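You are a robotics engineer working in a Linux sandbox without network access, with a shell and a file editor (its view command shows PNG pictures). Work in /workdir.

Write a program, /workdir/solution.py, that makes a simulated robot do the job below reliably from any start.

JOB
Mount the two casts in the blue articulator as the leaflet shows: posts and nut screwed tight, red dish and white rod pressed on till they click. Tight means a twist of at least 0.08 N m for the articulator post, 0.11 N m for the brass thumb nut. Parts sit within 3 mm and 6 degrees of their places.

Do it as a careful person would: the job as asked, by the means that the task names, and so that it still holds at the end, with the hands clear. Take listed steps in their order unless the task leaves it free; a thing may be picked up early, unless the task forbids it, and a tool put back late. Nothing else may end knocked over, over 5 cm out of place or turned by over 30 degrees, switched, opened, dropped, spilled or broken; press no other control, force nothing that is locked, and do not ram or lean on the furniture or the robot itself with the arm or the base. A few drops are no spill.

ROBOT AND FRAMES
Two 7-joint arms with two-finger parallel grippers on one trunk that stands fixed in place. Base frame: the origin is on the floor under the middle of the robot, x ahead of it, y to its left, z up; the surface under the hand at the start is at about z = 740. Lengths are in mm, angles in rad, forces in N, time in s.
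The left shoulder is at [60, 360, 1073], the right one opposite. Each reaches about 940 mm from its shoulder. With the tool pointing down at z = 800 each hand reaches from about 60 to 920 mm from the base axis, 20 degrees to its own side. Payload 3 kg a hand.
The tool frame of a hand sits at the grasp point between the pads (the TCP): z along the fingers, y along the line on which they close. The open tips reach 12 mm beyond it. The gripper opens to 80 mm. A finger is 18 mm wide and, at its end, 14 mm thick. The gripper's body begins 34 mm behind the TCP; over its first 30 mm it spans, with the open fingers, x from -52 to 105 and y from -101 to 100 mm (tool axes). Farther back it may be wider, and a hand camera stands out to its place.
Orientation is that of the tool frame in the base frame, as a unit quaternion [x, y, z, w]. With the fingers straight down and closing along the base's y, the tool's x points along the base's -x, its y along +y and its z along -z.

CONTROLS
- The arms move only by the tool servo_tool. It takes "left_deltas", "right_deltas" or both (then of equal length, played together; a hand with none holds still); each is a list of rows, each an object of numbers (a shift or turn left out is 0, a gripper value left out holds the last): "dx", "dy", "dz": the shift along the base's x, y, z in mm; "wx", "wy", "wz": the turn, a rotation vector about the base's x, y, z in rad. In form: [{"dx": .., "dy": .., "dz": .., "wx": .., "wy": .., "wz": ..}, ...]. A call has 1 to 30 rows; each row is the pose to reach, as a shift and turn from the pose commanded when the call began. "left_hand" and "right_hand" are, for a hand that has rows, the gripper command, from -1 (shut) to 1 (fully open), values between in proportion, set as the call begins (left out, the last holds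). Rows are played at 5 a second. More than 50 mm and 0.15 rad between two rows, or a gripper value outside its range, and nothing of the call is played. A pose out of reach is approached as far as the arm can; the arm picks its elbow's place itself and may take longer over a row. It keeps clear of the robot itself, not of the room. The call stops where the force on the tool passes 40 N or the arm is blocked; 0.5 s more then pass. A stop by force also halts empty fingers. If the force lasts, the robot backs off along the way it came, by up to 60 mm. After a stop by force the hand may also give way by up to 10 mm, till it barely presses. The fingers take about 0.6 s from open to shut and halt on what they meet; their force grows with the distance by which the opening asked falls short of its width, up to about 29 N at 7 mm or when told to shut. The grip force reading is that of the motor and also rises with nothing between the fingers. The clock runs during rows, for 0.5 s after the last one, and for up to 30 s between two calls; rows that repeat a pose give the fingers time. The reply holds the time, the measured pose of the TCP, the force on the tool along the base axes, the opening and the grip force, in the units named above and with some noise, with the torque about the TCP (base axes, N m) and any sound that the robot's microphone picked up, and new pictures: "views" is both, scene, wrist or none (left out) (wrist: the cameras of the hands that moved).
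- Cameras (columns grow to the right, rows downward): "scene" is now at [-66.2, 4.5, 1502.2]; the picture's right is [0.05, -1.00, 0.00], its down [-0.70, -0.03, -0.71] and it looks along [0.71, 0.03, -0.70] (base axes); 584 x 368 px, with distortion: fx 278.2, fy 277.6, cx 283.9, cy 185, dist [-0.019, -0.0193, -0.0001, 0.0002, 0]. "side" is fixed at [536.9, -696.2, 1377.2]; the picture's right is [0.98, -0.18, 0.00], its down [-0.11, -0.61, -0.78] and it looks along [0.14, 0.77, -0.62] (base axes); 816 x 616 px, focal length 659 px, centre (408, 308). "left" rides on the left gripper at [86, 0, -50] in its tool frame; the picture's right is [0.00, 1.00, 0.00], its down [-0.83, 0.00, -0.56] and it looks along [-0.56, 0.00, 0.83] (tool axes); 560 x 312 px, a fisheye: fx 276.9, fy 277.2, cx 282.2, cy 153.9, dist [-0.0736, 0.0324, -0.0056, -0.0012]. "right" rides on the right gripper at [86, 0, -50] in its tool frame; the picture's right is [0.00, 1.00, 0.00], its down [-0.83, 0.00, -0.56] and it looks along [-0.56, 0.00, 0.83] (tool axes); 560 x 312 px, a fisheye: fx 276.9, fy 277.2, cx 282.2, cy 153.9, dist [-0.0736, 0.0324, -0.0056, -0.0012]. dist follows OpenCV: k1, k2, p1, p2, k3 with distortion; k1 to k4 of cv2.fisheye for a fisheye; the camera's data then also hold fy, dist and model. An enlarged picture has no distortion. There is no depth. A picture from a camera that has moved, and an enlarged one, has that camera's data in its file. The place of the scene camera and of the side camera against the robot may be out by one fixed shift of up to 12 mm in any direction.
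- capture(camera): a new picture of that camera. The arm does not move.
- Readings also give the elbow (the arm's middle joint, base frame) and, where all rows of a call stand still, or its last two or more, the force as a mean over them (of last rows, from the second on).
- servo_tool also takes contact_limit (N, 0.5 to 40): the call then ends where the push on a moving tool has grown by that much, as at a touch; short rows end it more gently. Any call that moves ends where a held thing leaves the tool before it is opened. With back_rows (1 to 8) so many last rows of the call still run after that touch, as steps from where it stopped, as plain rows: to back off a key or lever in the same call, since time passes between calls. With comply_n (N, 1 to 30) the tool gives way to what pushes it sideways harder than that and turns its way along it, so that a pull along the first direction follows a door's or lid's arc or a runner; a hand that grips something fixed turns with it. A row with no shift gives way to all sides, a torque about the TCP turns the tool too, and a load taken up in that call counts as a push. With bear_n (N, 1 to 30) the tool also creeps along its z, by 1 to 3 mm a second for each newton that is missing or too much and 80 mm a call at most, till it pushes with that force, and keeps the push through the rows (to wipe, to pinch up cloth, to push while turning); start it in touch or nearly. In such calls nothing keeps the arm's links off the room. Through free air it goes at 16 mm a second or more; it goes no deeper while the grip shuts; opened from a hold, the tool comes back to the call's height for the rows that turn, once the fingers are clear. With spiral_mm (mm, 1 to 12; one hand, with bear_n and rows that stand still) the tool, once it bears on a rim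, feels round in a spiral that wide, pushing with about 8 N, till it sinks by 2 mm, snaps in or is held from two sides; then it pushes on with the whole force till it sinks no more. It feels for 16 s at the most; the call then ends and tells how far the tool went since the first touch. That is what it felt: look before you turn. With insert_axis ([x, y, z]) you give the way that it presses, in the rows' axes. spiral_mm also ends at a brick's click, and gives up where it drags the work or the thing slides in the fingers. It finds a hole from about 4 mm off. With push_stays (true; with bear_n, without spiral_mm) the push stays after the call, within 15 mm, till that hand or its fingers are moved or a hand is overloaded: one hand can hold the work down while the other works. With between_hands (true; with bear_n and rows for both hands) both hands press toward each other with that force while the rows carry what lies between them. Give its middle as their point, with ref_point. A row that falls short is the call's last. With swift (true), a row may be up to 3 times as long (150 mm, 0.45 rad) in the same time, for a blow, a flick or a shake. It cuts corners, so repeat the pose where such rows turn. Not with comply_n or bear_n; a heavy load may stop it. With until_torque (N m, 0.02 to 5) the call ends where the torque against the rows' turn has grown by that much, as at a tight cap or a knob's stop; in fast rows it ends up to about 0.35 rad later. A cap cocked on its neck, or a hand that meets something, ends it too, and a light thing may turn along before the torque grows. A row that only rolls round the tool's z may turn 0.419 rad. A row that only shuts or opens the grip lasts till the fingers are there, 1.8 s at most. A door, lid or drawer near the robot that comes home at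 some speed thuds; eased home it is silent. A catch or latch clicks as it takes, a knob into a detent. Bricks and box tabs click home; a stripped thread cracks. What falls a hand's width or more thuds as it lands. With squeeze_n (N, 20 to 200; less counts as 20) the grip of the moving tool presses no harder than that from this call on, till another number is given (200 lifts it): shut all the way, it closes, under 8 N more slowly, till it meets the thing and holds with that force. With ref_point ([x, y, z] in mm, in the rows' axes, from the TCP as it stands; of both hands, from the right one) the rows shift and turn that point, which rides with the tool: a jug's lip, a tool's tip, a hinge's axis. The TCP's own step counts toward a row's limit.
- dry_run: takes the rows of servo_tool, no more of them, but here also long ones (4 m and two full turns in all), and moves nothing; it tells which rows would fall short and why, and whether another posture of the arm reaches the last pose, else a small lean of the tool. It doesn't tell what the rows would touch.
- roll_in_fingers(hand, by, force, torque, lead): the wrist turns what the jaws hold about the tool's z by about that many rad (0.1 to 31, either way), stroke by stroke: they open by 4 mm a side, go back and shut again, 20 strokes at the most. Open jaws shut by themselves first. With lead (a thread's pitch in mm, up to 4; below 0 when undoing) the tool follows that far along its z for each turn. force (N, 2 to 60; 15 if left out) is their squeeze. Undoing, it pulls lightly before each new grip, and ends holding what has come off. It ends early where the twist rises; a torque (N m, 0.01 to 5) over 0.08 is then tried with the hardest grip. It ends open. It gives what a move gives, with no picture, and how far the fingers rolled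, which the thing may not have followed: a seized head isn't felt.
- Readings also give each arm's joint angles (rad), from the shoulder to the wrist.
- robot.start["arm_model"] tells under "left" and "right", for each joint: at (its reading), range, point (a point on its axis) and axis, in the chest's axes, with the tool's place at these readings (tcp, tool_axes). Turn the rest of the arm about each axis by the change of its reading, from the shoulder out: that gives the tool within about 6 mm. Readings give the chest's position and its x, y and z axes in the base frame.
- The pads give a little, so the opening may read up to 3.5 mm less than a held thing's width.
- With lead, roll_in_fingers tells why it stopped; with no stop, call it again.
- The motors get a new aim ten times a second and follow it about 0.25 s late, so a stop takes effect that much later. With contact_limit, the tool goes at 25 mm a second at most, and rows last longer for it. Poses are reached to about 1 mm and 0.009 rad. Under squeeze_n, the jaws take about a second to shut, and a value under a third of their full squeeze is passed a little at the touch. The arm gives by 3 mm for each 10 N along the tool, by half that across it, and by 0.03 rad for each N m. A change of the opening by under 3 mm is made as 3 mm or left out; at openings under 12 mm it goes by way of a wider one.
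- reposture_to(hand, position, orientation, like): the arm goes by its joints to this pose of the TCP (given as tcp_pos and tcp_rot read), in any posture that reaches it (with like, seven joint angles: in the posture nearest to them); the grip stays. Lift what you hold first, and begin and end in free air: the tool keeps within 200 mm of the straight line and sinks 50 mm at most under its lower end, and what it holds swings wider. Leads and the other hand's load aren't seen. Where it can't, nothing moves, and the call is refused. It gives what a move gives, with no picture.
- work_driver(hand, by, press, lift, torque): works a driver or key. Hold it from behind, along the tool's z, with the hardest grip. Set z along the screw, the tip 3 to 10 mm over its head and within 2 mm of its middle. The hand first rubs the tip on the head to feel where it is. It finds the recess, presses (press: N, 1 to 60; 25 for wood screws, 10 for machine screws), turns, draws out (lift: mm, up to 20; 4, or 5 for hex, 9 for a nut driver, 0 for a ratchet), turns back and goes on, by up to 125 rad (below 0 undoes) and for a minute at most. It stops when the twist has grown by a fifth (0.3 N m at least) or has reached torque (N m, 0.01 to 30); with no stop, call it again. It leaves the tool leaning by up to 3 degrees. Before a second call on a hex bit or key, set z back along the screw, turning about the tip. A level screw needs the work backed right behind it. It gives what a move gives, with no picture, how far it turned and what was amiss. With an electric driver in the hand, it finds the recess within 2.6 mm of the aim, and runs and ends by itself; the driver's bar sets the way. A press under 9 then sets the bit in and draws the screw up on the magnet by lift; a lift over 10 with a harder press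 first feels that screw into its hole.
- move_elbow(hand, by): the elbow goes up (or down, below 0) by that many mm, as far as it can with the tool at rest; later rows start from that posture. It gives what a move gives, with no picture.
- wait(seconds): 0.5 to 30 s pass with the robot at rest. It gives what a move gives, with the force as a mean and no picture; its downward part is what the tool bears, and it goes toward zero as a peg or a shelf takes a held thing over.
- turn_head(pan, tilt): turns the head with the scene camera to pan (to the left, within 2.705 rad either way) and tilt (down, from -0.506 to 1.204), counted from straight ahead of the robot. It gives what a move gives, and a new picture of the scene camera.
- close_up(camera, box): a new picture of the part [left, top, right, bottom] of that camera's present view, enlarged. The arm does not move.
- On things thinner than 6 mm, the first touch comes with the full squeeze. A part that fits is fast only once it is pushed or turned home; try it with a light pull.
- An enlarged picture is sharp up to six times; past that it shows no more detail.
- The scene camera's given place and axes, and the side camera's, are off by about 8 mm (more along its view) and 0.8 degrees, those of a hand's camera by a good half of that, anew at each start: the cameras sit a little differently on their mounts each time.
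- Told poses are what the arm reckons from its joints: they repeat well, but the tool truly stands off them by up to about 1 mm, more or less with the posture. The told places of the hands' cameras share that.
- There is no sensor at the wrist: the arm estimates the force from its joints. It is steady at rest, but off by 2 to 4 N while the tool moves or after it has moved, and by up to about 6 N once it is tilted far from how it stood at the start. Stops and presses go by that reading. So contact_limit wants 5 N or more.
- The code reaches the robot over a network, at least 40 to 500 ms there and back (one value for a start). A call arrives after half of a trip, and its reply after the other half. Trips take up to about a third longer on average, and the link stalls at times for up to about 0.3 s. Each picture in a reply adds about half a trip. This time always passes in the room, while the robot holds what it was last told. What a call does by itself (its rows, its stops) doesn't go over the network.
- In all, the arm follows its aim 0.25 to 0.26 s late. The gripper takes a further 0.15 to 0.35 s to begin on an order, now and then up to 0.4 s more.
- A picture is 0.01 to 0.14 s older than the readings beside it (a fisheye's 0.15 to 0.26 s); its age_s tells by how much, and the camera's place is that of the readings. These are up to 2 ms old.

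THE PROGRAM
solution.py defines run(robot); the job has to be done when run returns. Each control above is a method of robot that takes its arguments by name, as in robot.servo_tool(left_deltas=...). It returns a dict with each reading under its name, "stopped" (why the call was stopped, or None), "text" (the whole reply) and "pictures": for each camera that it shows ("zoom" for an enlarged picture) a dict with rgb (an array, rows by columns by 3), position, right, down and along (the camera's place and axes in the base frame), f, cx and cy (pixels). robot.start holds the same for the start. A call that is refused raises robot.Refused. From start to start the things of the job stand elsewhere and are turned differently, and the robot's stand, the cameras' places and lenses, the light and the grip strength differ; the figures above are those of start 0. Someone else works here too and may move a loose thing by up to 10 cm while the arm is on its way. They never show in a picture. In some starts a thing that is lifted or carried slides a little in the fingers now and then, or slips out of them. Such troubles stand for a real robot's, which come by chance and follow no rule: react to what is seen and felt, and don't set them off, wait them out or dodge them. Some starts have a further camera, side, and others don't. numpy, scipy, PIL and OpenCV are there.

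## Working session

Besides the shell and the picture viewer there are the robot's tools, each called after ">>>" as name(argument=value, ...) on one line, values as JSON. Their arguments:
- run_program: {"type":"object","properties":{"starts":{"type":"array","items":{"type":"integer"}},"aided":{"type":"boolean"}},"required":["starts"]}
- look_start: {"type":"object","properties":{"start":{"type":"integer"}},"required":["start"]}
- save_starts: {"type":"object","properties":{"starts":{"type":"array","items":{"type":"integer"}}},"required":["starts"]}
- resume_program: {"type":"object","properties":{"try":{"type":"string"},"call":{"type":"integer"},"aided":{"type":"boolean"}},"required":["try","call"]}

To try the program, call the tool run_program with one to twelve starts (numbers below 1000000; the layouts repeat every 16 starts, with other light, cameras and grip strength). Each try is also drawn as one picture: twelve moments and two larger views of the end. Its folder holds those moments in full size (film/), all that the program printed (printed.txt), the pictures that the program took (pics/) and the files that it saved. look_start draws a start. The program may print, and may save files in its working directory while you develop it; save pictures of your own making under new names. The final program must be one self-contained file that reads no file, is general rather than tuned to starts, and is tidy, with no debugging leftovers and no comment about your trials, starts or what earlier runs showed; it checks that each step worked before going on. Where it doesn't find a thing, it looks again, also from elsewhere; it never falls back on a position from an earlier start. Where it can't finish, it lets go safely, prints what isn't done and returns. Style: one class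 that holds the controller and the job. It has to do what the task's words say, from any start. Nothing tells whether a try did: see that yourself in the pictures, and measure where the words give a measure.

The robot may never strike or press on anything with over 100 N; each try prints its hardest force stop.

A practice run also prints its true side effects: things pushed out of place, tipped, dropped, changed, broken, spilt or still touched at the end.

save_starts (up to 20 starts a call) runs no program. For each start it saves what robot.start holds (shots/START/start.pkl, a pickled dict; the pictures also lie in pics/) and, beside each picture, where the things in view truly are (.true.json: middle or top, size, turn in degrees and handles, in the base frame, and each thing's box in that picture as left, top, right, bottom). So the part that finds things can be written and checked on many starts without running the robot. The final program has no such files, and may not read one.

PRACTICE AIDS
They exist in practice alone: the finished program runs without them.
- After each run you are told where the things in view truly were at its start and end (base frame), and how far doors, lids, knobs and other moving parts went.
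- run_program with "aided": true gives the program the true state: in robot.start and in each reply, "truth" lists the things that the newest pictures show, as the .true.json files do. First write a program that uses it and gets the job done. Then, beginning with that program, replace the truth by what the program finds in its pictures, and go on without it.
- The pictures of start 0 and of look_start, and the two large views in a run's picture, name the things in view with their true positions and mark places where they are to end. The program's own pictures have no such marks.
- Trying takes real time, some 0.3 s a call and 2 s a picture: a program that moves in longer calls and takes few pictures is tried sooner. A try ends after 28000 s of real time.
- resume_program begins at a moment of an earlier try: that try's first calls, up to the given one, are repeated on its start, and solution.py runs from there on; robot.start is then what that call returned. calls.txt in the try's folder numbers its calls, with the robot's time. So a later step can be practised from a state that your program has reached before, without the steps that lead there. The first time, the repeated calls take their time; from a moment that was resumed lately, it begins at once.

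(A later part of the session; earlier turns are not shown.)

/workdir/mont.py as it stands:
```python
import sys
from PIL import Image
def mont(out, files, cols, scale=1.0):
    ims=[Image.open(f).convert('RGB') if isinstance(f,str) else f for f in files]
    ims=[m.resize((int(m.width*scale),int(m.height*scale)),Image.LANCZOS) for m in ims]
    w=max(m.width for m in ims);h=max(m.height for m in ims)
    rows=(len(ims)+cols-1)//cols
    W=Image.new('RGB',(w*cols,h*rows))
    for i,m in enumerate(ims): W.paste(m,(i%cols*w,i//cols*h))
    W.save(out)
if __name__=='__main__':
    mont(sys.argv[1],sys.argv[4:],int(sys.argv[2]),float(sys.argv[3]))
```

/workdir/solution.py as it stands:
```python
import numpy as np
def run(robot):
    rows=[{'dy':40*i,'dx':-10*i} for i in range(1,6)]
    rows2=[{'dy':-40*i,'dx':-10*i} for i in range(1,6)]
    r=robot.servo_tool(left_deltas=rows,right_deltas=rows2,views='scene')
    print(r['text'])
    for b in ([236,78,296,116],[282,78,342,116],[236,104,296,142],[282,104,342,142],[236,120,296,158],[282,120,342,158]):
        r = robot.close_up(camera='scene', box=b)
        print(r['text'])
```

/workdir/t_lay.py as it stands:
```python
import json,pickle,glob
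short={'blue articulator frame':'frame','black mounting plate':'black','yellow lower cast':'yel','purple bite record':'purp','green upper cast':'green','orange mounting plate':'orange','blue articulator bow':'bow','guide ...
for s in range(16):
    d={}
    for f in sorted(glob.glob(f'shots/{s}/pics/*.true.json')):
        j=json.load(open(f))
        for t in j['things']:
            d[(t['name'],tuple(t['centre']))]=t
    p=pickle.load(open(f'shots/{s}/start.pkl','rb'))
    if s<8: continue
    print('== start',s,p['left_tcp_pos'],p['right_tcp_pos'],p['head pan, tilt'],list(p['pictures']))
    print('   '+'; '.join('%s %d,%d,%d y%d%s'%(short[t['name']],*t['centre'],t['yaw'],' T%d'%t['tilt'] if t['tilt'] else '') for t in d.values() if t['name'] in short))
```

View /workdir/pics/m.png

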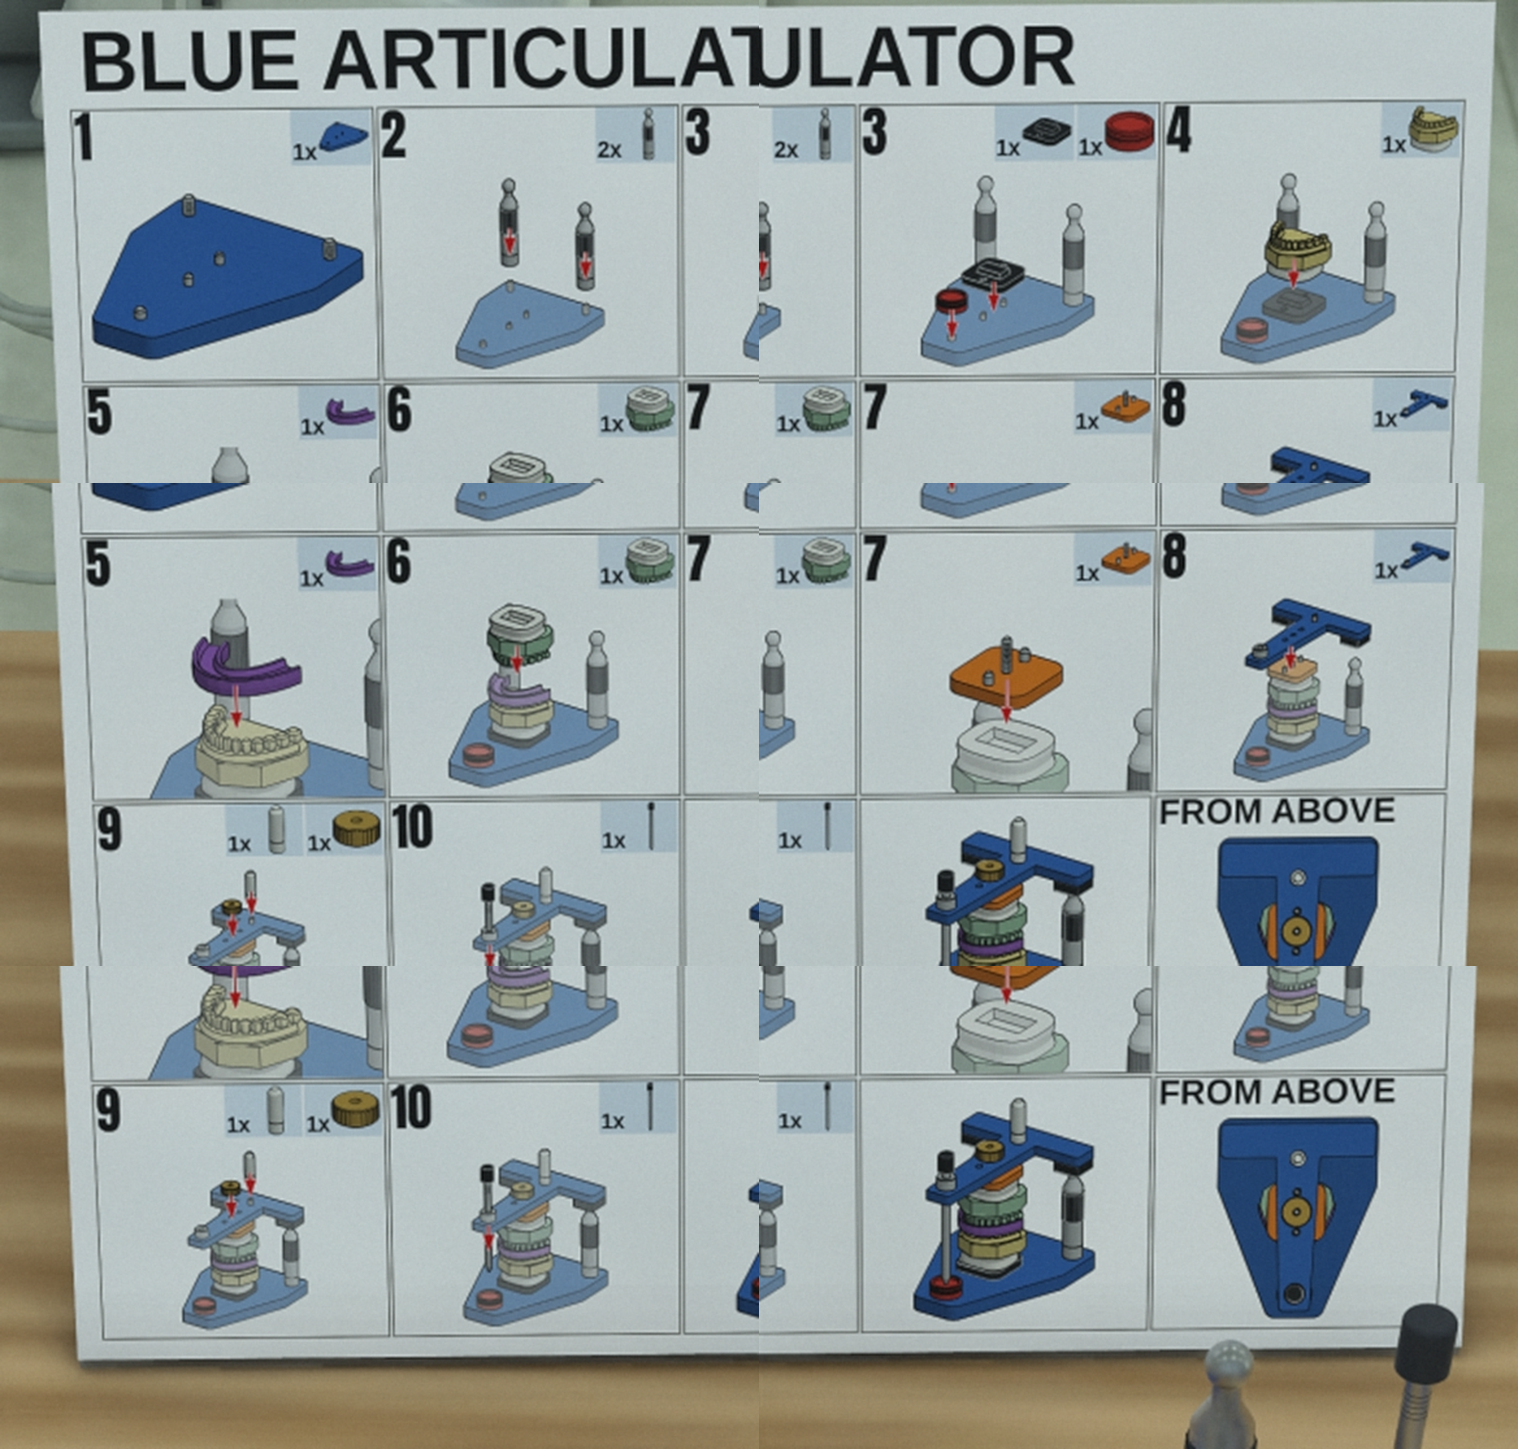

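```bash
cd /workdir
cat > devlib.py <<'EOF'
import numpy as np, time, pickle, cv2
from scipy.spatial.transform import Rotation as Rot
def rv(v): return Rot.from_rotvec(v).as_matrix()
def Rz(a): return rv([0,0,a])
def Ry(a): return rv([0,a,0])
def Rx(a): return rv([a,0,0])
D=np.pi/180
DOWN=np.diag([-1.,1,-1])
CAM_P=np.array([86.,0,-50])
class Dev:
    def __init__(s,robot):
        s.r=robot; s.last=robot.start; s.shots=[]
        s.cmd={h:s.pose(h) for h in('left','right')}
        s.lens={h:{k:v for k,v in robot.start['pictures'][h].items() if k!='rgb'} for h in('left','right') if h in robot.start.get('pictures',{})}
    def pose(s,h): return np.array(s.last[h+'_tcp_pos']),Rot.from_quat(s.last[h+'_tcp_rot']).as_matrix()
    def move(s,h,p,R,grip=None,step=40,rstep=.13,hold=1,**kw):
        p0,R0=s.cmd[h]
        p=np.array(p,float)
        w=Rot.from_matrix(R@R0.T).as_rotvec()
        n=max(1,int(np.ceil(max(np.linalg.norm(p-p0)/step,np.linalg.norm(w)/rstep))))
        if n+hold>30:
            s.move(h,(p0+p)/2,rv(w/2)@R0,grip,step,rstep,0); return s.move(h,p,R,grip,step,rstep,hold,**kw)
        rows=[dict(zip(('dx','dy','dz','wx','wy','wz'),map(float,np.r_[(p-p0),w]*min(1,i/n)))) for i in range(1,n+1+hold)]
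        a={h+'_deltas':rows}
        if grip is not None: a[h+'_hand']=float(np.clip(grip/40-1,-1,1))
        s.last=r=s.r.servo_tool(**a,**kw)
        q,Q=s.pose(h)
        s.cmd[h]=(p,R)
        if r['stopped'] or np.linalg.norm(q-p)>3 or 'bear_n' in kw:
            print('  stop/short',h,r['stopped'],np.round(q-p,1)); s.cmd[h]=(q,Q)
        return r
    def campose(s,h):
        p,R=s.pose(h); a=34.3*D
        C=np.array([[0,1,0],[-np.cos(a),0,-np.sin(a)],[-np.sin(a),0,np.cos(a)]]).T
        return p+R@CAM_P,R@C
    def pix(s,h,X):
        c,C=s.campose(h); L=s.lens[h]
        x=(np.atleast_2d(X)-c)@C; r=np.hypot(x[:,0],x[:,1])+1e-9; t=np.arctan2(r,x[:,2]); k=L['dist']
        td=t*(1+k[0]*t**2+k[1]*t**4+k[2]*t**6+k[3]*t**8)
        return np.c_[L['cx']+L['f']*td*x[:,0]/r,L['cy']+L['fy']*td*x[:,1]/r]
    def zoom(s,h,X,rad,tag=''):
        c,_=s.campose(h); u=s.pix(h,X)[0]; hh=min(155,277*np.arctan(rad/np.linalg.norm(X-c))); hw=hh*560/312
        u=np.clip(u,[hw,hh],[560-hw,312-hh])
        return s.box(h,[u[0]-hw,u[1]-hh,u[0]+hw,u[1]+hh],tag)
    def box(s,h,box,tag=''):
        r=s.r.close_up(camera=h,box=[int(round(b)) for b in box]); z=dict(r['pictures']['zoom'])
        z.update(tag=tag,hand=h,box=box,read={k:v for k,v in s.last.items() if k not in('pictures','text','arm_model')})
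        s.shots.append(z); return z
    def view(s,h,X,dist,az,el,**kw):
        """camera at dist from X; az = direction it looks (deg), el = tool pitch (deg, + fingers outward)"""
        R=Rz(az*D)@Ry(-el*D)@DOWN; a=30*D
        d=R@np.array([-np.sin(a),0,np.cos(a)])
        return s.move(h,np.array(X)-d*dist-R@CAM_P,R,hold=2,**kw)
    def save(s,name='shots.pkl'): pickle.dump(s.shots,open(name,'wb'))
    def truth(s,name):
        return [t for t in s.r.start['truth'] if name in t['name']]
EOF
cat > exp.py <<'EOF'
def run(robot):
    d=Dev(robot)
    print(d.lens)
    F=np.array(d.truth('frame')[0]['centre'])
    t=time.time()
    d.move('right',[450,-400,1050],DOWN)
    print(time.time()-t,d.last['time']);t=time.time()
    r=d.view('left',F,250,0,-10,views='wrist')
    print(time.time()-t,d.last['time']);t=time.time()
    print(r['text'])
    print({k:v for k,v in r['pictures']['left'].items() if k!='rgb'})
    for box in ([0,0,560,312],[140,60,420,216],[230,120,330,180],[400,200,560,312],[200,100,300,250]):
        z=d.box('left',box)
        print(box,{k:v for k,v in z.items() if k not in('rgb','read')},z['rgb'].shape)
        print(time.time()-t,d.last['time']);t=time.time()
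    r=robot.capture(camera='left'); print(r.keys(), r['text'])
    import os; print(os.getcwd(), os.listdir('.'), os.path.exists('/workdir/devlib.py'))
    d.save()
EOF
cat devlib.py exp.py > solution.py
```

```text
(no output)
```

>>> run_program(starts=[6], aided=true)

```text
start 6: the program ran to its end; ended at 7 s after 8 calls; force stops 0; side effects: none; picture: runs/004_start6/film.png
truly, at the start (base frame, mm): blue articulator frame middle [750.0, 80.0, 755.0], turned -90.0 degrees; black mounting plate middle [652.0, 223.0, 754.0], turned -90.0 degrees; yellow lower cast middle [652.0, 310.0, 769.0], turned -90.0 degrees; purple bite record middle [649.0, 403.0, 753.0], turned -90.0 degrees; green upper cast middle [752.0, 403.0, 769.0], turned -90.0 degrees; orange mounting plate middle [750.0, 307.0, 765.0], turned -90.0 degrees; blue articulator bow middle [692.0, -198.0, 765.0], turned -94.0 degrees; guide pin middle [726.0, -93.0, 819.0], turned -94.0 degrees; articulator post middle [701.0, -43.0, 800.0], turned -94.0 degrees; articulator post middle [763.0, -47.0, 800.0], turned -94.0 degrees; red guide dish middle [815.0, 371.0, 746.0], turned -104.0 degrees; brass thumb nut middle [616.0, -60.0, 755.0], turned -117.0 degrees; white rest rod middle [684.0, -88.0, 755.0], turned -139.0 degrees; address label middle [659.0, -380.0, 815.0], turned -90.0 degrees; wooden parts board middle [695.0, -143.0, 765.0], turned -94.0 degrees; label feeder middle [691.0, -380.0, 777.0], turned -90.0 degrees
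truly, at the end (base frame, mm): blue articulator frame middle [750.0, 80.0, 755.0], turned -90.0 degrees; black mounting plate middle [652.0, 223.0, 754.0], turned -90.0 degrees; yellow lower cast middle [652.0, 310.0, 769.0], turned -90.0 degrees; purple bite record middle [649.0, 403.0, 753.0], turned -90.0 degrees; green upper cast middle [752.0, 403.0, 769.0], turned -90.0 degrees; orange mounting plate middle [750.0, 307.0, 765.0], turned -90.0 degrees; blue articulator bow middle [692.0, -198.0, 765.0], turned -94.0 degrees; guide pin middle [726.0, -93.0, 819.0], turned -94.0 degrees; articulator post middle [701.0, -43.0, 800.0], turned -94.0 degrees; articulator post middle [763.0, -47.0, 800.0], turned -94.0 degrees; red guide dish middle [815.0, 371.0, 746.0], turned -104.0 degrees; brass thumb nut middle [616.0, -60.0, 755.0], turned -117.0 degrees; white rest rod middle [684.0, -88.0, 755.0], turned -139.0 degrees; wooden parts board middle [695.0, -143.0, 765.0], turned -94.0 degrees; grey cast board middle [700.0, 315.0, 744.0], turned -90.0 degrees; address label middle [659.0, -380.0, 815.0], turned -90.0 degrees
ow: [-6.1, -372.1, 1392.8]
left joints allow a turn about the tool's z of: [4.363, -1.745]
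chest position: [-0.2, -0.1, 1073.2]
chest axes: [[1.0, -0.0001, 0.0], [0.0001, 1.0, 0.0], [0.0, 0.0, 1.0]]
head pan, tilt: [0.08, 0.771]
{'position': array([664.7,  79.7, 990.5]), 'right': array([-1.e-04,  1.e+00,  5.e-04]), 'down': array([ 9.127e-01, -1.000e-04,  4.086e-01]), 'along': array([ 4.086e-01,  5.000e-04, -9.127e-01]), 'f': 276.9, 'cx': 282.2, 'cy': 153.9, 'fy': 277.2, 'dist': array([-0.0736,  0.0324, -0.0056, -0.0012]), 'model': 'fisheye', 'age_s': 0.167}
[0, 0, 560, 312] {'position': array([664.7,  79.9, 990.6]), 'right': array([-3.e-04,  1.e+00,  2.e-04]), 'down': array([9.126e-01, 2.000e-04, 4.089e-01]), 'along': array([ 4.089e-01,  3.000e-04, -9.126e-01]), 'f': 130.5, 'cx': 279.8, 'cy': 279.8, 'age_s': 0.192, 'tag': '', 'hand': 'left', 'box': [0, 0, 560, 312]} (560, 560, 3)
1.1298291683197021 5.5
[140, 60, 420, 216] {'position': array([664.6,  79.9, 990.6]), 'right': array([-3.e-04,  1.e+00,  2.e-04]), 'down': array([9.126e-01, 2.000e-04, 4.089e-01]), 'along': array([ 4.089e-01,  3.000e-04, -9.126e-01]), 'f': 468.5, 'cx': 285.4, 'cy': 313.7, 'age_s': 0.183, 'tag': '', 'hand': 'left', 'box': [140, 60, 420, 216]} (560, 560, 3)
0.8788497447967529 5.5
[230, 120, 330, 180] {'position': array([664.6,  79.9, 990.7]), 'right': array([-2.e-04,  1.e+00,  2.e-04]), 'down': array([9.126e-01, 2.000e-04, 4.090e-01]), 'along': array([ 4.090e-01,  3.000e-04, -9.126e-01]), 'f': 1520.4, 'cx': 292.7, 'cy': 301.7, 'age_s': 0.188, 'tag': '', 'hand': 'left', 'box': [230, 120, 330, 180]} (560, 560, 3)
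0.7901451587677002 5.5
[400, 200, 560, 312] {'position': array([664.6,  79.9, 990.7]), 'right': array([-2.e-04,  1.e+00,  2.e-04]), 'down': array([9.126e-01, 2.000e-04, 4.090e-01]), 'along': array([ 4.090e-01,  3.000e-04, -9.126e-01]), 'f': 285.3, 'cx': -52.0, 'cy': -52.0, 'age_s': 0.179, 'tag': '', 'hand': 'left', 'box': [400, 200, 560, 312]} (560, 560, 3)
0.9178638458251953 5.5
[200, 100, 300, 250] {'position': array([664.6,  79.9, 990.7]), 'right': array([-3.e-04,  1.e+00,  2.e-04]), 'down': array([9.126e-01, 2.000e-04, 4.090e-01]), 'along': array([ 4.090e-01,  3.000e-04, -9.126e-01]), 'f': 958.4, 'cx': 403.0, 'cy': 196.3, 'age_s': 0.183, 'tag': '', 'hand': 'left', 'box': [200, 100, 300, 250]} (560, 560, 3)
0.8408627510070801 5.5
dict_keys(['stopped', 'text', 'taken', 'truth', 'pictures']) taken
/workdir/runs/004_start6 ['.link', 'solution.py', 'printed.txt', 'pics'] True
```

```bash
cd /workdir; head -c 1500 runs/004_start6/printed.txt; ls runs/004_start6 runs/004_start6/pics; python3 mont.py pics/m.png 3 0.9 runs/004_start6/pics/00[2-8]_*.png
```

```text
{'left': {'position': array([ 436.7,  297.6, 1128.6]), 'right': array([-7.e-04,  1.e+00,  4.e-04]), 'down': array([8.284e-01, 4.000e-04, 5.601e-01]), 'along': array([ 5.601e-01,  8.000e-04, -8.284e-01]), 'f': 276.9, 'cx': 282.2, 'cy': 153.9, 'fy': 277.2, 'dist': array([-0.0736,  0.0324, -0.0056, -0.0012]), 'model': 'fisheye', 'age_s': 0.195}, 'right': {'position': array([ 588.5, -173.3, 1133.7]), 'right': array([-1.8e-03,  1.0e+00, -5.0e-04]), 'down': array([0.8273, 0.0018, 0.5617]), 'along': array([ 5.617e-01,  7.000e-04, -8.273e-01]), 'f': 276.9, 'cx': 282.2, 'cy': 153.9, 'fy': 277.2, 'dist': array([-0.0736,  0.0324, -0.0056, -0.0012]), 'model': 'fisheye', 'age_s': 0.191}}
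1.5373764038085938 2.6
2.45651912689209 5.5
time: 5.5
left_tcp_pos: [740.4, 79.9, 925.4]
left_tcp_rot: [0.001, 0.996, 0.0, -0.087]
left_ft_force: [-0.4, 1.0, 0.5]
left_mean force: [-0.14, 0.75, 0.65]
left_ft_torque: [-0.22, 0.04, 0.02]
left_gripper_width: 80.0
left_finger_force: 0.0
left_joint angles: [0.274, 0.883, 0.168, 1.08, -0.065, 1.349, 0.41]
left_elbow: [341.2, 267.2, 1210.9]
right_tcp_pos: [449.9, -399.9, 1050.2]
right_tcp_rot: [0.0, 1.0, 0.0, 0.0]
right_ft_force: [-0.6, 0.0, 0.3]
right_mean force: [-0.54, -0.22, 0.78]
right_ft_torque: [-0.07, -0.07, -0.02]
right_gripper_width: 80.0
right_finger_force: 0.1
right_joint angles: [0.026, -0.457, -0.122, 2.59, -0.065, 1.007, -0.051]
right_elbow: [-6.1, -372.1, 1392.8]
left joints allow a turn about the tool's z of: [4.363, -1.745]
chest position: [-0.runs/004_start6:
calls.txt
film
film.png
pics
printed.txt
shots.pkl
solution.py

runs/004_start6/pics:
000_left.json
000_left.png
000_right.json
000_right.png
000_scene.json
000_scene.png
000_side.json
000_side.png
002_left.json
002_left.png
004_zoom.json
004_zoom.png
005_zoom.json
005_zoom.png
006_zoom.json
006_zoom.png
007_zoom.json
007_zoom.png
008_zoom.json
008_zoom.png
009_left.json
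009_left.png
```

View /workdir/pics/m.png

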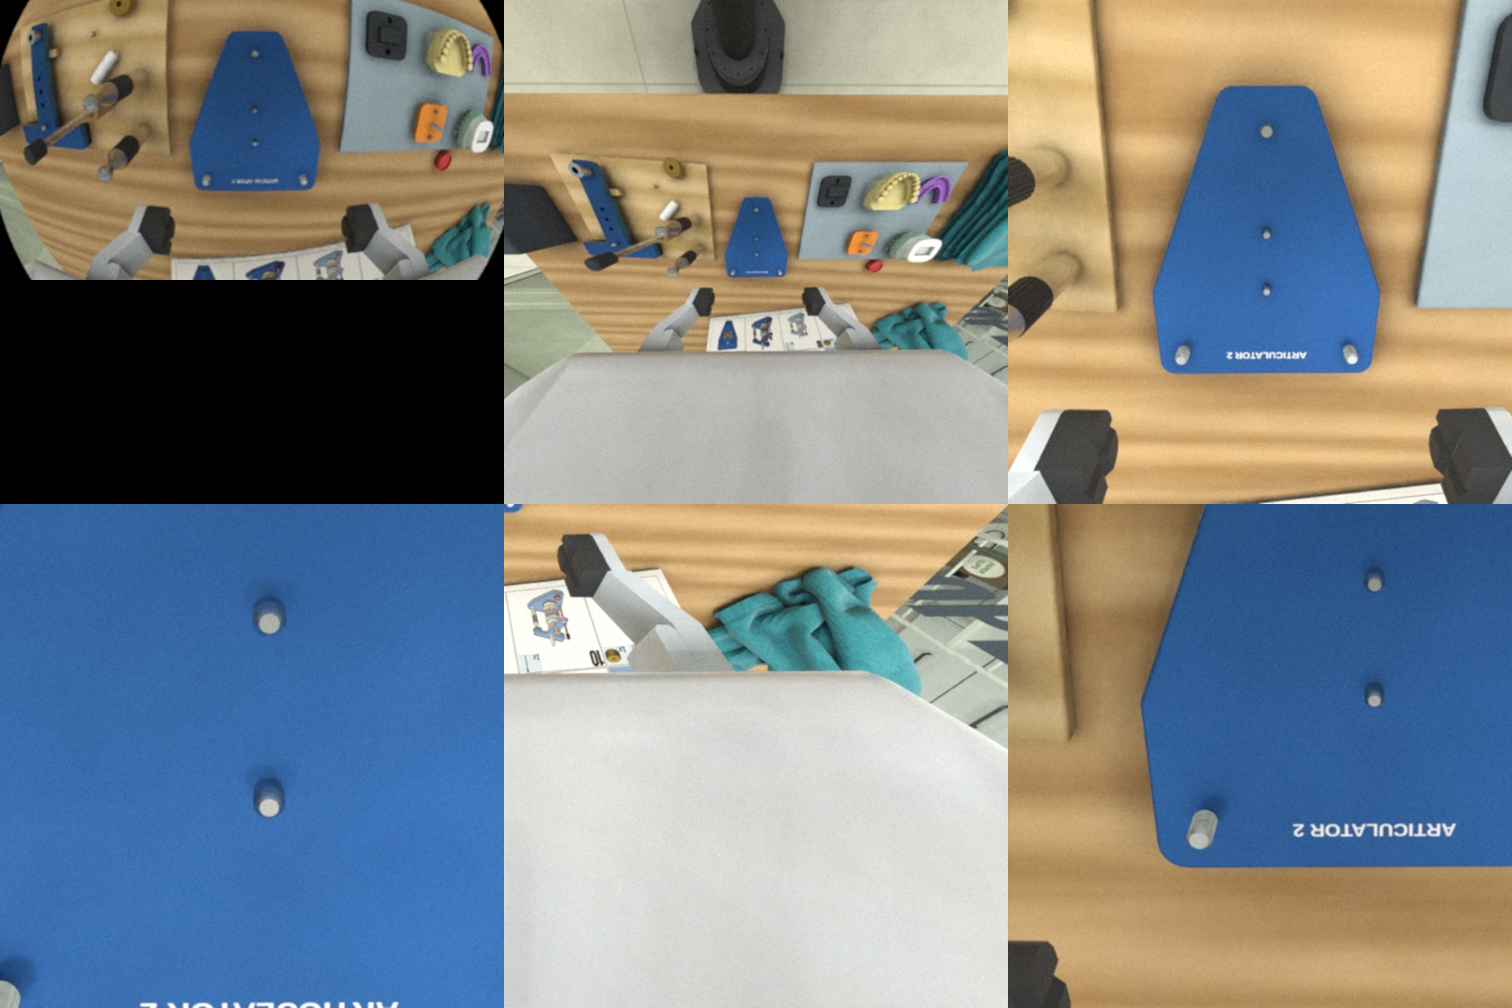

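```bash
cd /workdir; python3 - <<'EOF'
import pickle,numpy as np
from scipy.spatial.transform import Rotation as Rot
A=[];P=[]
for s in range(16):
    p=pickle.load(open(f'shots/{s}/start.pkl','rb'))
    for h in('left','right'):
        c=p['pictures'][h]; R=Rot.from_quat(p[h+'_tcp_rot']).as_matrix()
        C=np.c_[c['right'],c['down'],c['along']]
        M=R.T@C; A.append(M); P.append(R.T@(c['position']-p[h+'_tcp_pos']))
    print(s,[ (round(c['f'],1),c['cx'],c['cy'],c['rgb'].shape[:2]) for c in p['pictures'].values()])
print(np.mean(A,0),np.std(A,0).max(),np.mean(P,0),np.std(P,0)); M=np.mean(A,0); print(np.degrees(np.arctan2(-M[0,2],M[2,2])))
EOF
python3 - <<'EOF'
import re
s=open('/workdir/devlib.py').read()
a=s.index("    def zoom(");b=s.index("    def box(")
s=s[:a]+'''    def zoom(s,h,X,rad,tag=''):
        c,C=s.campose(h); x=(np.array(X)-c)@C; u=x[:2]/x[2]; w=rad/x[2]*np.linalg.norm(x)/x[2]
        ends=np.array([[u[0]-w,u[1],1],[u[0]+w,u[1],1]])
        q=s.pix(h,c+ends@C.T); v=s.pix(h,X)[0][1]; v=np.clip(v,6,306)
        return s.box(h,[max(0,q[0,0]),v-6,min(560,q[1,0]),v+6],tag)
'''+s[b:]
s=s.replace("a=34.3*D","a=34.1*D")
open('/workdir/devlib.py','w').write(s)
EOF
cat > exp.py <<'EOF'
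def run(robot):
    d=Dev(robot)
    h='left' if d.truth('frame')[0]['centre'][1]<100 else 'right'
    o='right' if h=='left' else 'left'
    sg=1 if h=='left' else -1
    d.move(o,[400,-450*sg,1050],DOWN)
    for g in (80,50,20,0,80):
        d.move(h,*d.cmd[h],grip=g,hold=6)
        print(g,d.last[h+'_gripper_width'])
        d.box(h,[130,265,430,285],'finger%d'%g)
    if h=='left':
        items=[('frame',110,250),('black',45,150),('yellow',52,160),('purple',48,150),('green',52,170),('orange',45,160),('dish',28,170)]
    else:
        items=[('bow',110,260),('nut',25,170),('rod',32,200),('post',70,230),('pin',90,250)]
    for name,rad,dist in items:
        X=np.array(d.truth(name)[0]['centre'])
        vs=[(0,-28),(0,0),(0,25),(-50,15),(-100,0),(-50,-15),(50,-15),(90,0),(50,15)]
        if h=='right': vs=[(-a,e) for a,e in vs]
        for az,el in vs:
            if h=='right' and name in('nut','rod') and (az<-40 or az>60): continue
            d.view(h,X,dist,az,el)
            d.zoom(h,X,rad,name)
        d.view(h,X,dist+60,0,0)
    d.save()
EOF
cat devlib.py exp.py > solution.py
```

```text
0 [(278.2, 283.9, 185.0, (368, 584)), (276.9, 282.2, 153.9, (312, 560)), (276.9, 282.2, 153.9, (312, 560)), (659.0, 408.0, 308.0, (616, 816))]
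1 [(306.7, 283.9, 185.0, (368, 584)), (276.9, 282.2, 153.9, (312, 560)), (276.9, 282.2, 153.9, (312, 560)), (846.2, 408.0, 308.0, (616, 816))]
2 [(304.6, 283.9, 185.0, (368, 584)), (276.9, 282.2, 153.9, (312, 560)), (276.9, 282.2, 153.9, (312, 560)), (636.2, 408.0, 308.0, (616, 816))]
3 [(319.7, 283.9, 185.0, (368, 584)), (276.9, 282.2, 153.9, (312, 560)), (276.9, 282.2, 153.9, (312, 560)), (846.2, 408.0, 308.0, (616, 816))]
4 [(286.5, 283.9, 185.0, (368, 584)), (276.9, 282.2, 153.9, (312, 560)), (276.9, 282.2, 153.9, (312, 560)), (846.2, 408.0, 308.0, (616, 816))]
5 [(297.6, 283.9, 185.0, (368, 584)), (276.9, 282.2, 153.9, (312, 560)), (276.9, 282.2, 153.9, (312, 560)), (695.9, 408.0, 308.0, (616, 816))]
6 [(297.3, 283.9, 185.0, (368, 584)), (276.9, 282.2, 153.9, (312, 560)), (276.9, 282.2, 153.9, (312, 560)), (748.6, 408.0, 308.0, (616, 816))]
7 [(282.7, 283.9, 185.0, (368, 584)), (276.9, 282.2, 153.9, (312, 560)), (276.9, 282.2, 153.9, (312, 560)), (707.9, 408.0, 308.0, (616, 816))]
8 [(299.8, 283.9, 185.0, (368, 584)), (276.9, 282.2, 153.9, (312, 560)), (276.9, 282.2, 153.9, (312, 560)), (763.4, 408.0, 308.0, (616, 816))]
9 [(325.1, 283.9, 185.0, (368, 584)), (276.9, 282.2, 153.9, (312, 560)), (276.9, 282.2, 153.9, (312, 560)), (683.3, 408.0, 308.0, (616, 816))]
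10 [(308.5, 283.9, 185.0, (368, 584)), (276.9, 282.2, 153.9, (312, 560)), (276.9, 282.2, 153.9, (312, 560)), (665.9, 408.0, 308.0, (616, 816))]
11 [(331.9, 283.9, 185.0, (368, 584)), (276.9, 282.2, 153.9, (312, 560)), (276.9, 282.2, 153.9, (312, 560)), (724.2, 408.0, 308.0, (616, 816))]
12 [(302.9, 283.9, 185.0, (368, 584)), (276.9, 282.2, 153.9, (312, 560)), (276.9, 282.2, 153.9, (312, 560)), (658.6, 408.0, 308.0, (616, 816))]
13 [(281.9, 283.9, 185.0, (368, 584)), (276.9, 282.2, 153.9, (312, 560)), (276.9, 282.2, 153.9, (312, 560)), (706.5, 408.0, 308.0, (616, 816))]
14 [(296.4, 283.9, 185.0, (368, 584)), (276.9, 282.2, 153.9, (312, 560)), (276.9, 282.2, 153.9, (312, 560)), (643.3, 408.0, 308.0, (616, 816))]
15 [(276.8, 283.9, 185.0, (368, 584)), (276.9, 282.2, 153.9, (312, 560)), (276.9, 282.2, 153.9, (312, 560)), (725.4, 408.0, 308.0, (616, 816))]
[[ 2.59496006e-04 -8.26949416e-01 -5.62271633e-01]
 [ 1.00000093e+00  2.64359805e-04  8.22530631e-05]
 [ 6.87014189e-05 -5.62269087e-01  8.26951897e-01]] 0.0012598669824595633 [ 8.61093755e+01  7.16477212e-03 -5.04077297e+01] [0.28746335 0.34057431 0.33687876]
34.21306514229082
```

>>> run_program(starts=[6,11], aided=true)

```text
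start 6: the program ran to its end; ended at 206 s after 144 calls; force stops 0; side effects: none; picture: runs/005_start6/film.png
truly, at the start (base frame, mm): blue articulator frame middle [750.0, 80.0, 755.0], turned -90.0 degrees; black mounting plate middle [652.0, 223.0, 754.0], turned -90.0 degrees; yellow lower cast middle [652.0, 310.0, 769.0], turned -90.0 degrees; purple bite record middle [649.0, 403.0, 753.0], turned -90.0 degrees; green upper cast middle [752.0, 403.0, 769.0], turned -90.0 degrees; orange mounting plate middle [750.0, 307.0, 765.0], turned -90.0 degrees; blue articulator bow middle [692.0, -198.0, 765.0], turned -94.0 degrees; guide pin middle [726.0, -93.0, 819.0], turned -94.0 degrees; articulator post middle [701.0, -43.0, 800.0], turned -94.0 degrees; articulator post middle [763.0, -47.0, 800.0], turned -94.0 degrees; red guide dish middle [815.0, 371.0, 746.0], turned -104.0 degrees; brass thumb nut middle [616.0, -60.0, 755.0], turned -117.0 degrees; white rest rod middle [684.0, -88.0, 755.0], turned -139.0 degrees; address label middle [659.0, -380.0, 815.0], turned -90.0 degrees; wooden parts board middle [695.0, -143.0, 765.0], turned -94.0 degrees; label feeder middle [691.0, -380.0, 777.0], turned -90.0 degrees
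truly, at the end (base frame, mm): blue articulator frame middle [750.0, 80.0, 755.0], turned -90.0 degrees; black mounting plate middle [652.0, 223.0, 754.0], turned -90.0 degrees; yellow lower cast middle [652.0, 310.0, 769.0], turned -90.0 degrees; purple bite record middle [649.0, 403.0, 753.0], turned -90.0 degrees; green upper cast middle [752.0, 403.0, 769.0], turned -90.0 degrees; orange mounting plate middle [741.0, 254.0, 765.0], turned -91.0 degrees; blue articulator bow middle [692.0, -198.0, 765.0], turned -94.0 degrees; guide pin middle [726.0, -93.0, 819.0], turned -94.0 degrees; articulator post middle [701.0, -43.0, 800.0], turned -94.0 degrees; articulator post middle [763.0, -47.0, 800.0], turned -94.0 degrees; red guide dish middle [815.0, 371.0, 746.0], turned -104.0 degrees; brass thumb nut middle [616.0, -60.0, 755.0], turned -117.0 degrees; white rest rod middle [684.0, -88.0, 755.0], turned -139.0 degrees; grey cast board middle [700.0, 315.0, 744.0], turned -90.0 degrees; folded teal t-shirt middle [694.0, 582.0, 792.0], turned -90.0 degrees; folded teal t-shirt middle [695.0, 583.0, 771.0], turned -89.0 degrees
80 80.0
50 50.0
20 19.9
0 0.0
80 79.8
  stop/short left None [-54.8  42.9  30.7]
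  stop/short left None [-26.6   0.1   4.8]
  stop/short left None [-15.5  19.9  16.6]
  stop/short left None [-58.9 -27.9  30.2]
  stop/short left None [ -1.5 -40.2   1. ]

start 11: the program ran to its end; ended at 121 s after 90 calls; force stops 0; side effects: none; picture: runs/005_start11/film.png
truly, at the start (base frame, mm): blue articulator frame middle [750.0, 130.0, 755.0], turned -90.0 degrees; black mounting plate middle [675.0, 270.0, 754.0], turned -92.0 degrees; yellow lower cast middle [678.0, 357.0, 769.0], turned -92.0 degrees; purple bite record middle [663.0, 453.0, 753.0], turned 99.0 degrees; green upper cast middle [782.0, 446.0, 769.0], turned -92.0 degrees; orange mounting plate middle [776.0, 350.0, 765.0], turned -92.0 degrees; blue articulator bow middle [700.0, -160.0, 765.0], turned -90.0 degrees; guide pin middle [728.0, -53.0, 819.0], turned -90.0 degrees; articulator post middle [700.0, -5.0, 800.0], turned -90.0 degrees; articulator post middle [762.0, -5.0, 800.0], turned -90.0 degrees; red guide dish middle [773.0, 266.0, 754.0], turned -92.0 degrees; brass thumb nut middle [650.0, 4.0, 755.0], turned 103.0 degrees; white rest rod middle [645.0, -70.0, 770.0], turned -90.0 degrees; address label middle [659.0, -330.0, 815.0], turned -90.0 degrees; wooden parts board middle [700.0, -105.0, 765.0], turned -90.0 degrees; label feeder middle [691.0, -330.0, 777.0], turned -90.0 degrees
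truly, at the end (base frame, mm): blue articulator frame middle [750.0, 130.0, 755.0], turned -90.0 degrees; black mounting plate middle [675.0, 270.0, 754.0], turned -92.0 degrees; yellow lower cast middle [678.0, 357.0, 769.0], turned -92.0 degrees; purple bite record middle [663.0, 453.0, 753.0], turned 99.0 degrees; green upper cast middle [782.0, 446.0, 769.0], turned -92.0 degrees; orange mounting plate middle [776.0, 350.0, 765.0], turned -92.0 degrees; blue articulator bow middle [709.0, -151.0, 765.0], turned -95.0 degrees; guide pin middle [748.0, -47.0, 819.0], turned -107.0 degrees; articulator post middle [721.0, 4.0, 800.0], turned -94.0 degrees; articulator post middle [783.0, -1.0, 800.0], turned -94.0 degrees; red guide dish middle [773.0, 266.0, 754.0], turned -92.0 degrees; brass thumb nut middle [671.0, 16.0, 755.0], turned 99.0 degrees; white rest rod middle [661.0, -57.0, 770.0], turned -94.0 degrees; wooden parts board middle [714.0, -96.0, 765.0], turned -94.0 degrees; address label middle [659.0, -330.0, 815.0], turned -90.0 degrees; label feeder middle [691.0, -330.0, 777.0], turned -90.0 degrees
80 80.0
50 49.9
20 19.9
0 0.0
80 79.3
  stop/short right None [-6.1 -0.9  9.1]
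  stop/short right None [ -5.8 -12.   14.2]
  stop/short right None [-37.8 -18.5  -1. ]
  stop/short right None [-51.8  19.1   6. ]
```

```bash
cd /workdir; cat > showshots.py <<'EOF'
import sys,pickle
from PIL import Image,ImageDraw
from mont import mont
S=pickle.load(open(sys.argv[1],'rb'))
idx=eval(sys.argv[2])
ims=[]
for i in idx:
    m=Image.fromarray(S[i]['rgb']); ImageDraw.Draw(m).text((4,4),f"{i} {S[i]['tag']} f{S[i]['f']:.0f}",fill=(255,0,0),font_size=22); ims.append(m)
mont('pics/m.png',ims,int(sys.argv[3]),float(sys.argv[4]))
EOF
python3 showshots.py runs/005_start6/shots.pkl "range(68)" 10 0.28; cp pics/m.png pics/m1.png;  python3 showshots.py runs/005_start11/shots.pkl "range(40)" 10 0.28
```

```text
(no output)
```

View /workdir/pics/m1.png

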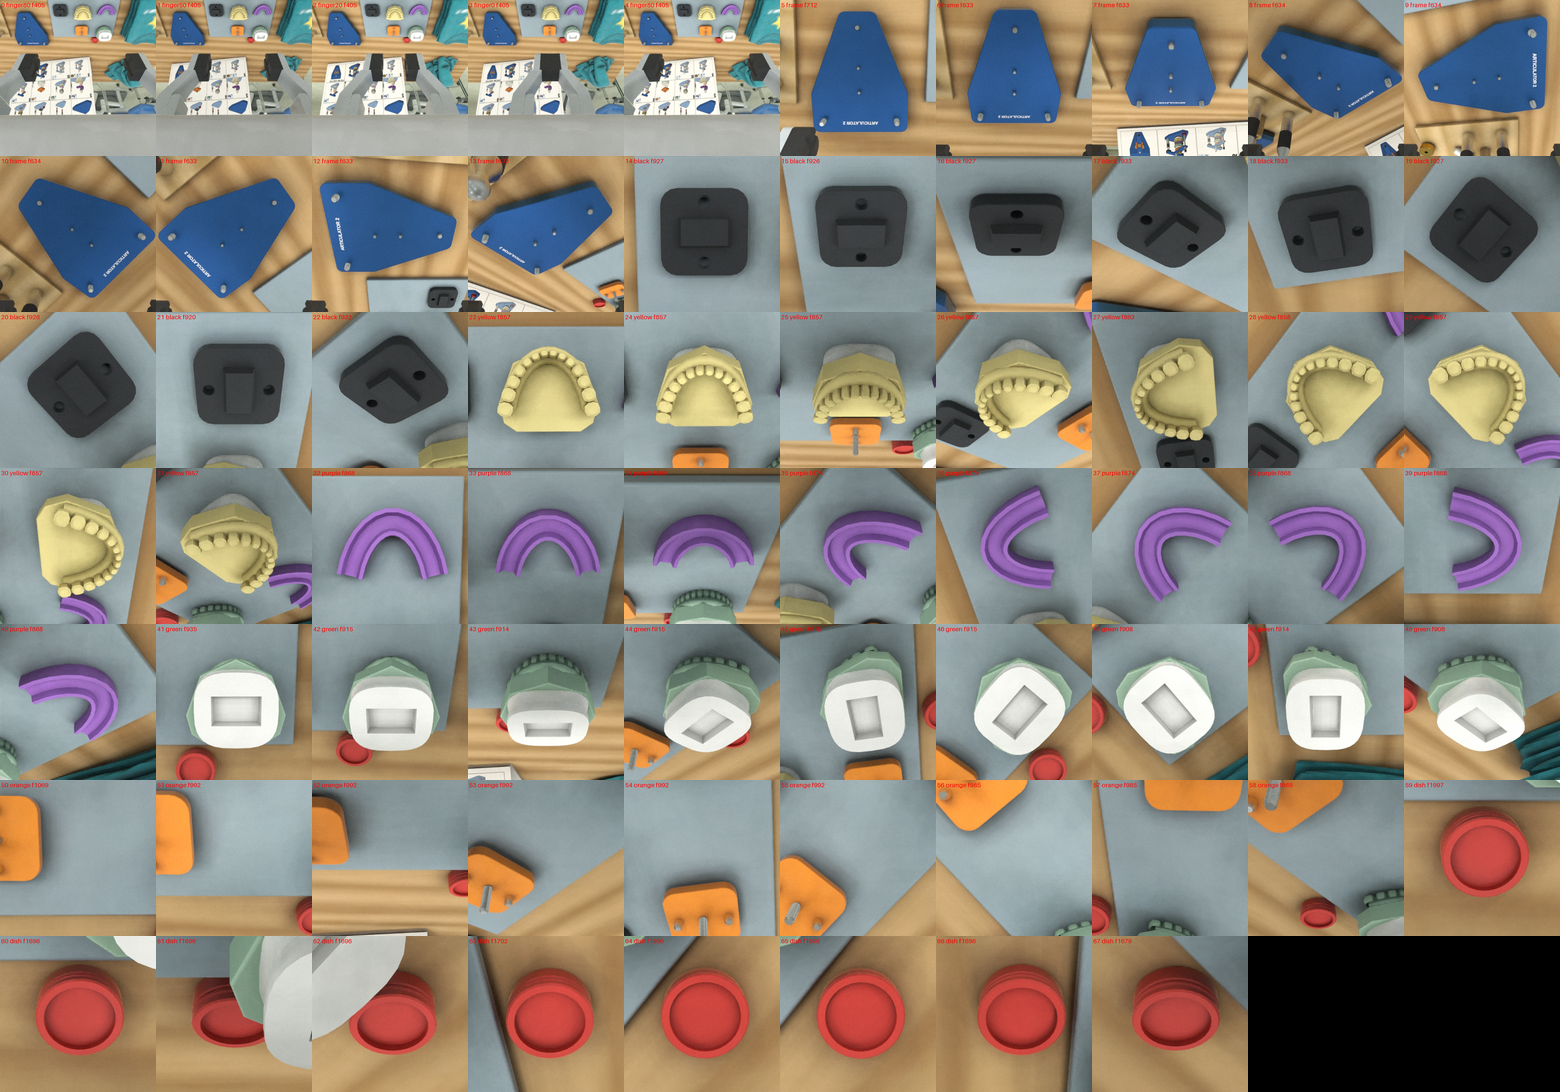

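View /workdir/pics/m.png

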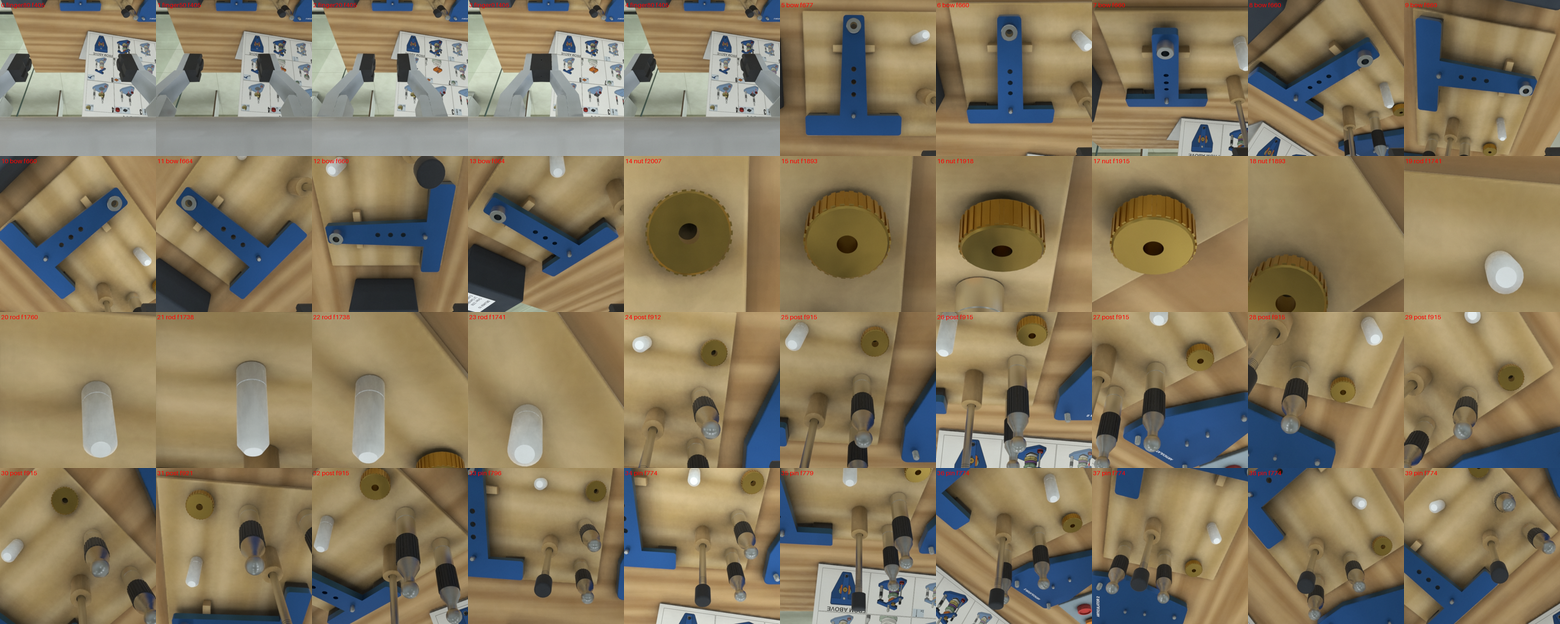

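```bash
cd /workdir; python3 showshots.py runs/005_start6/shots.pkl "[0,2,5,8,14,17]" 3 1
```

```text
(no output)
```

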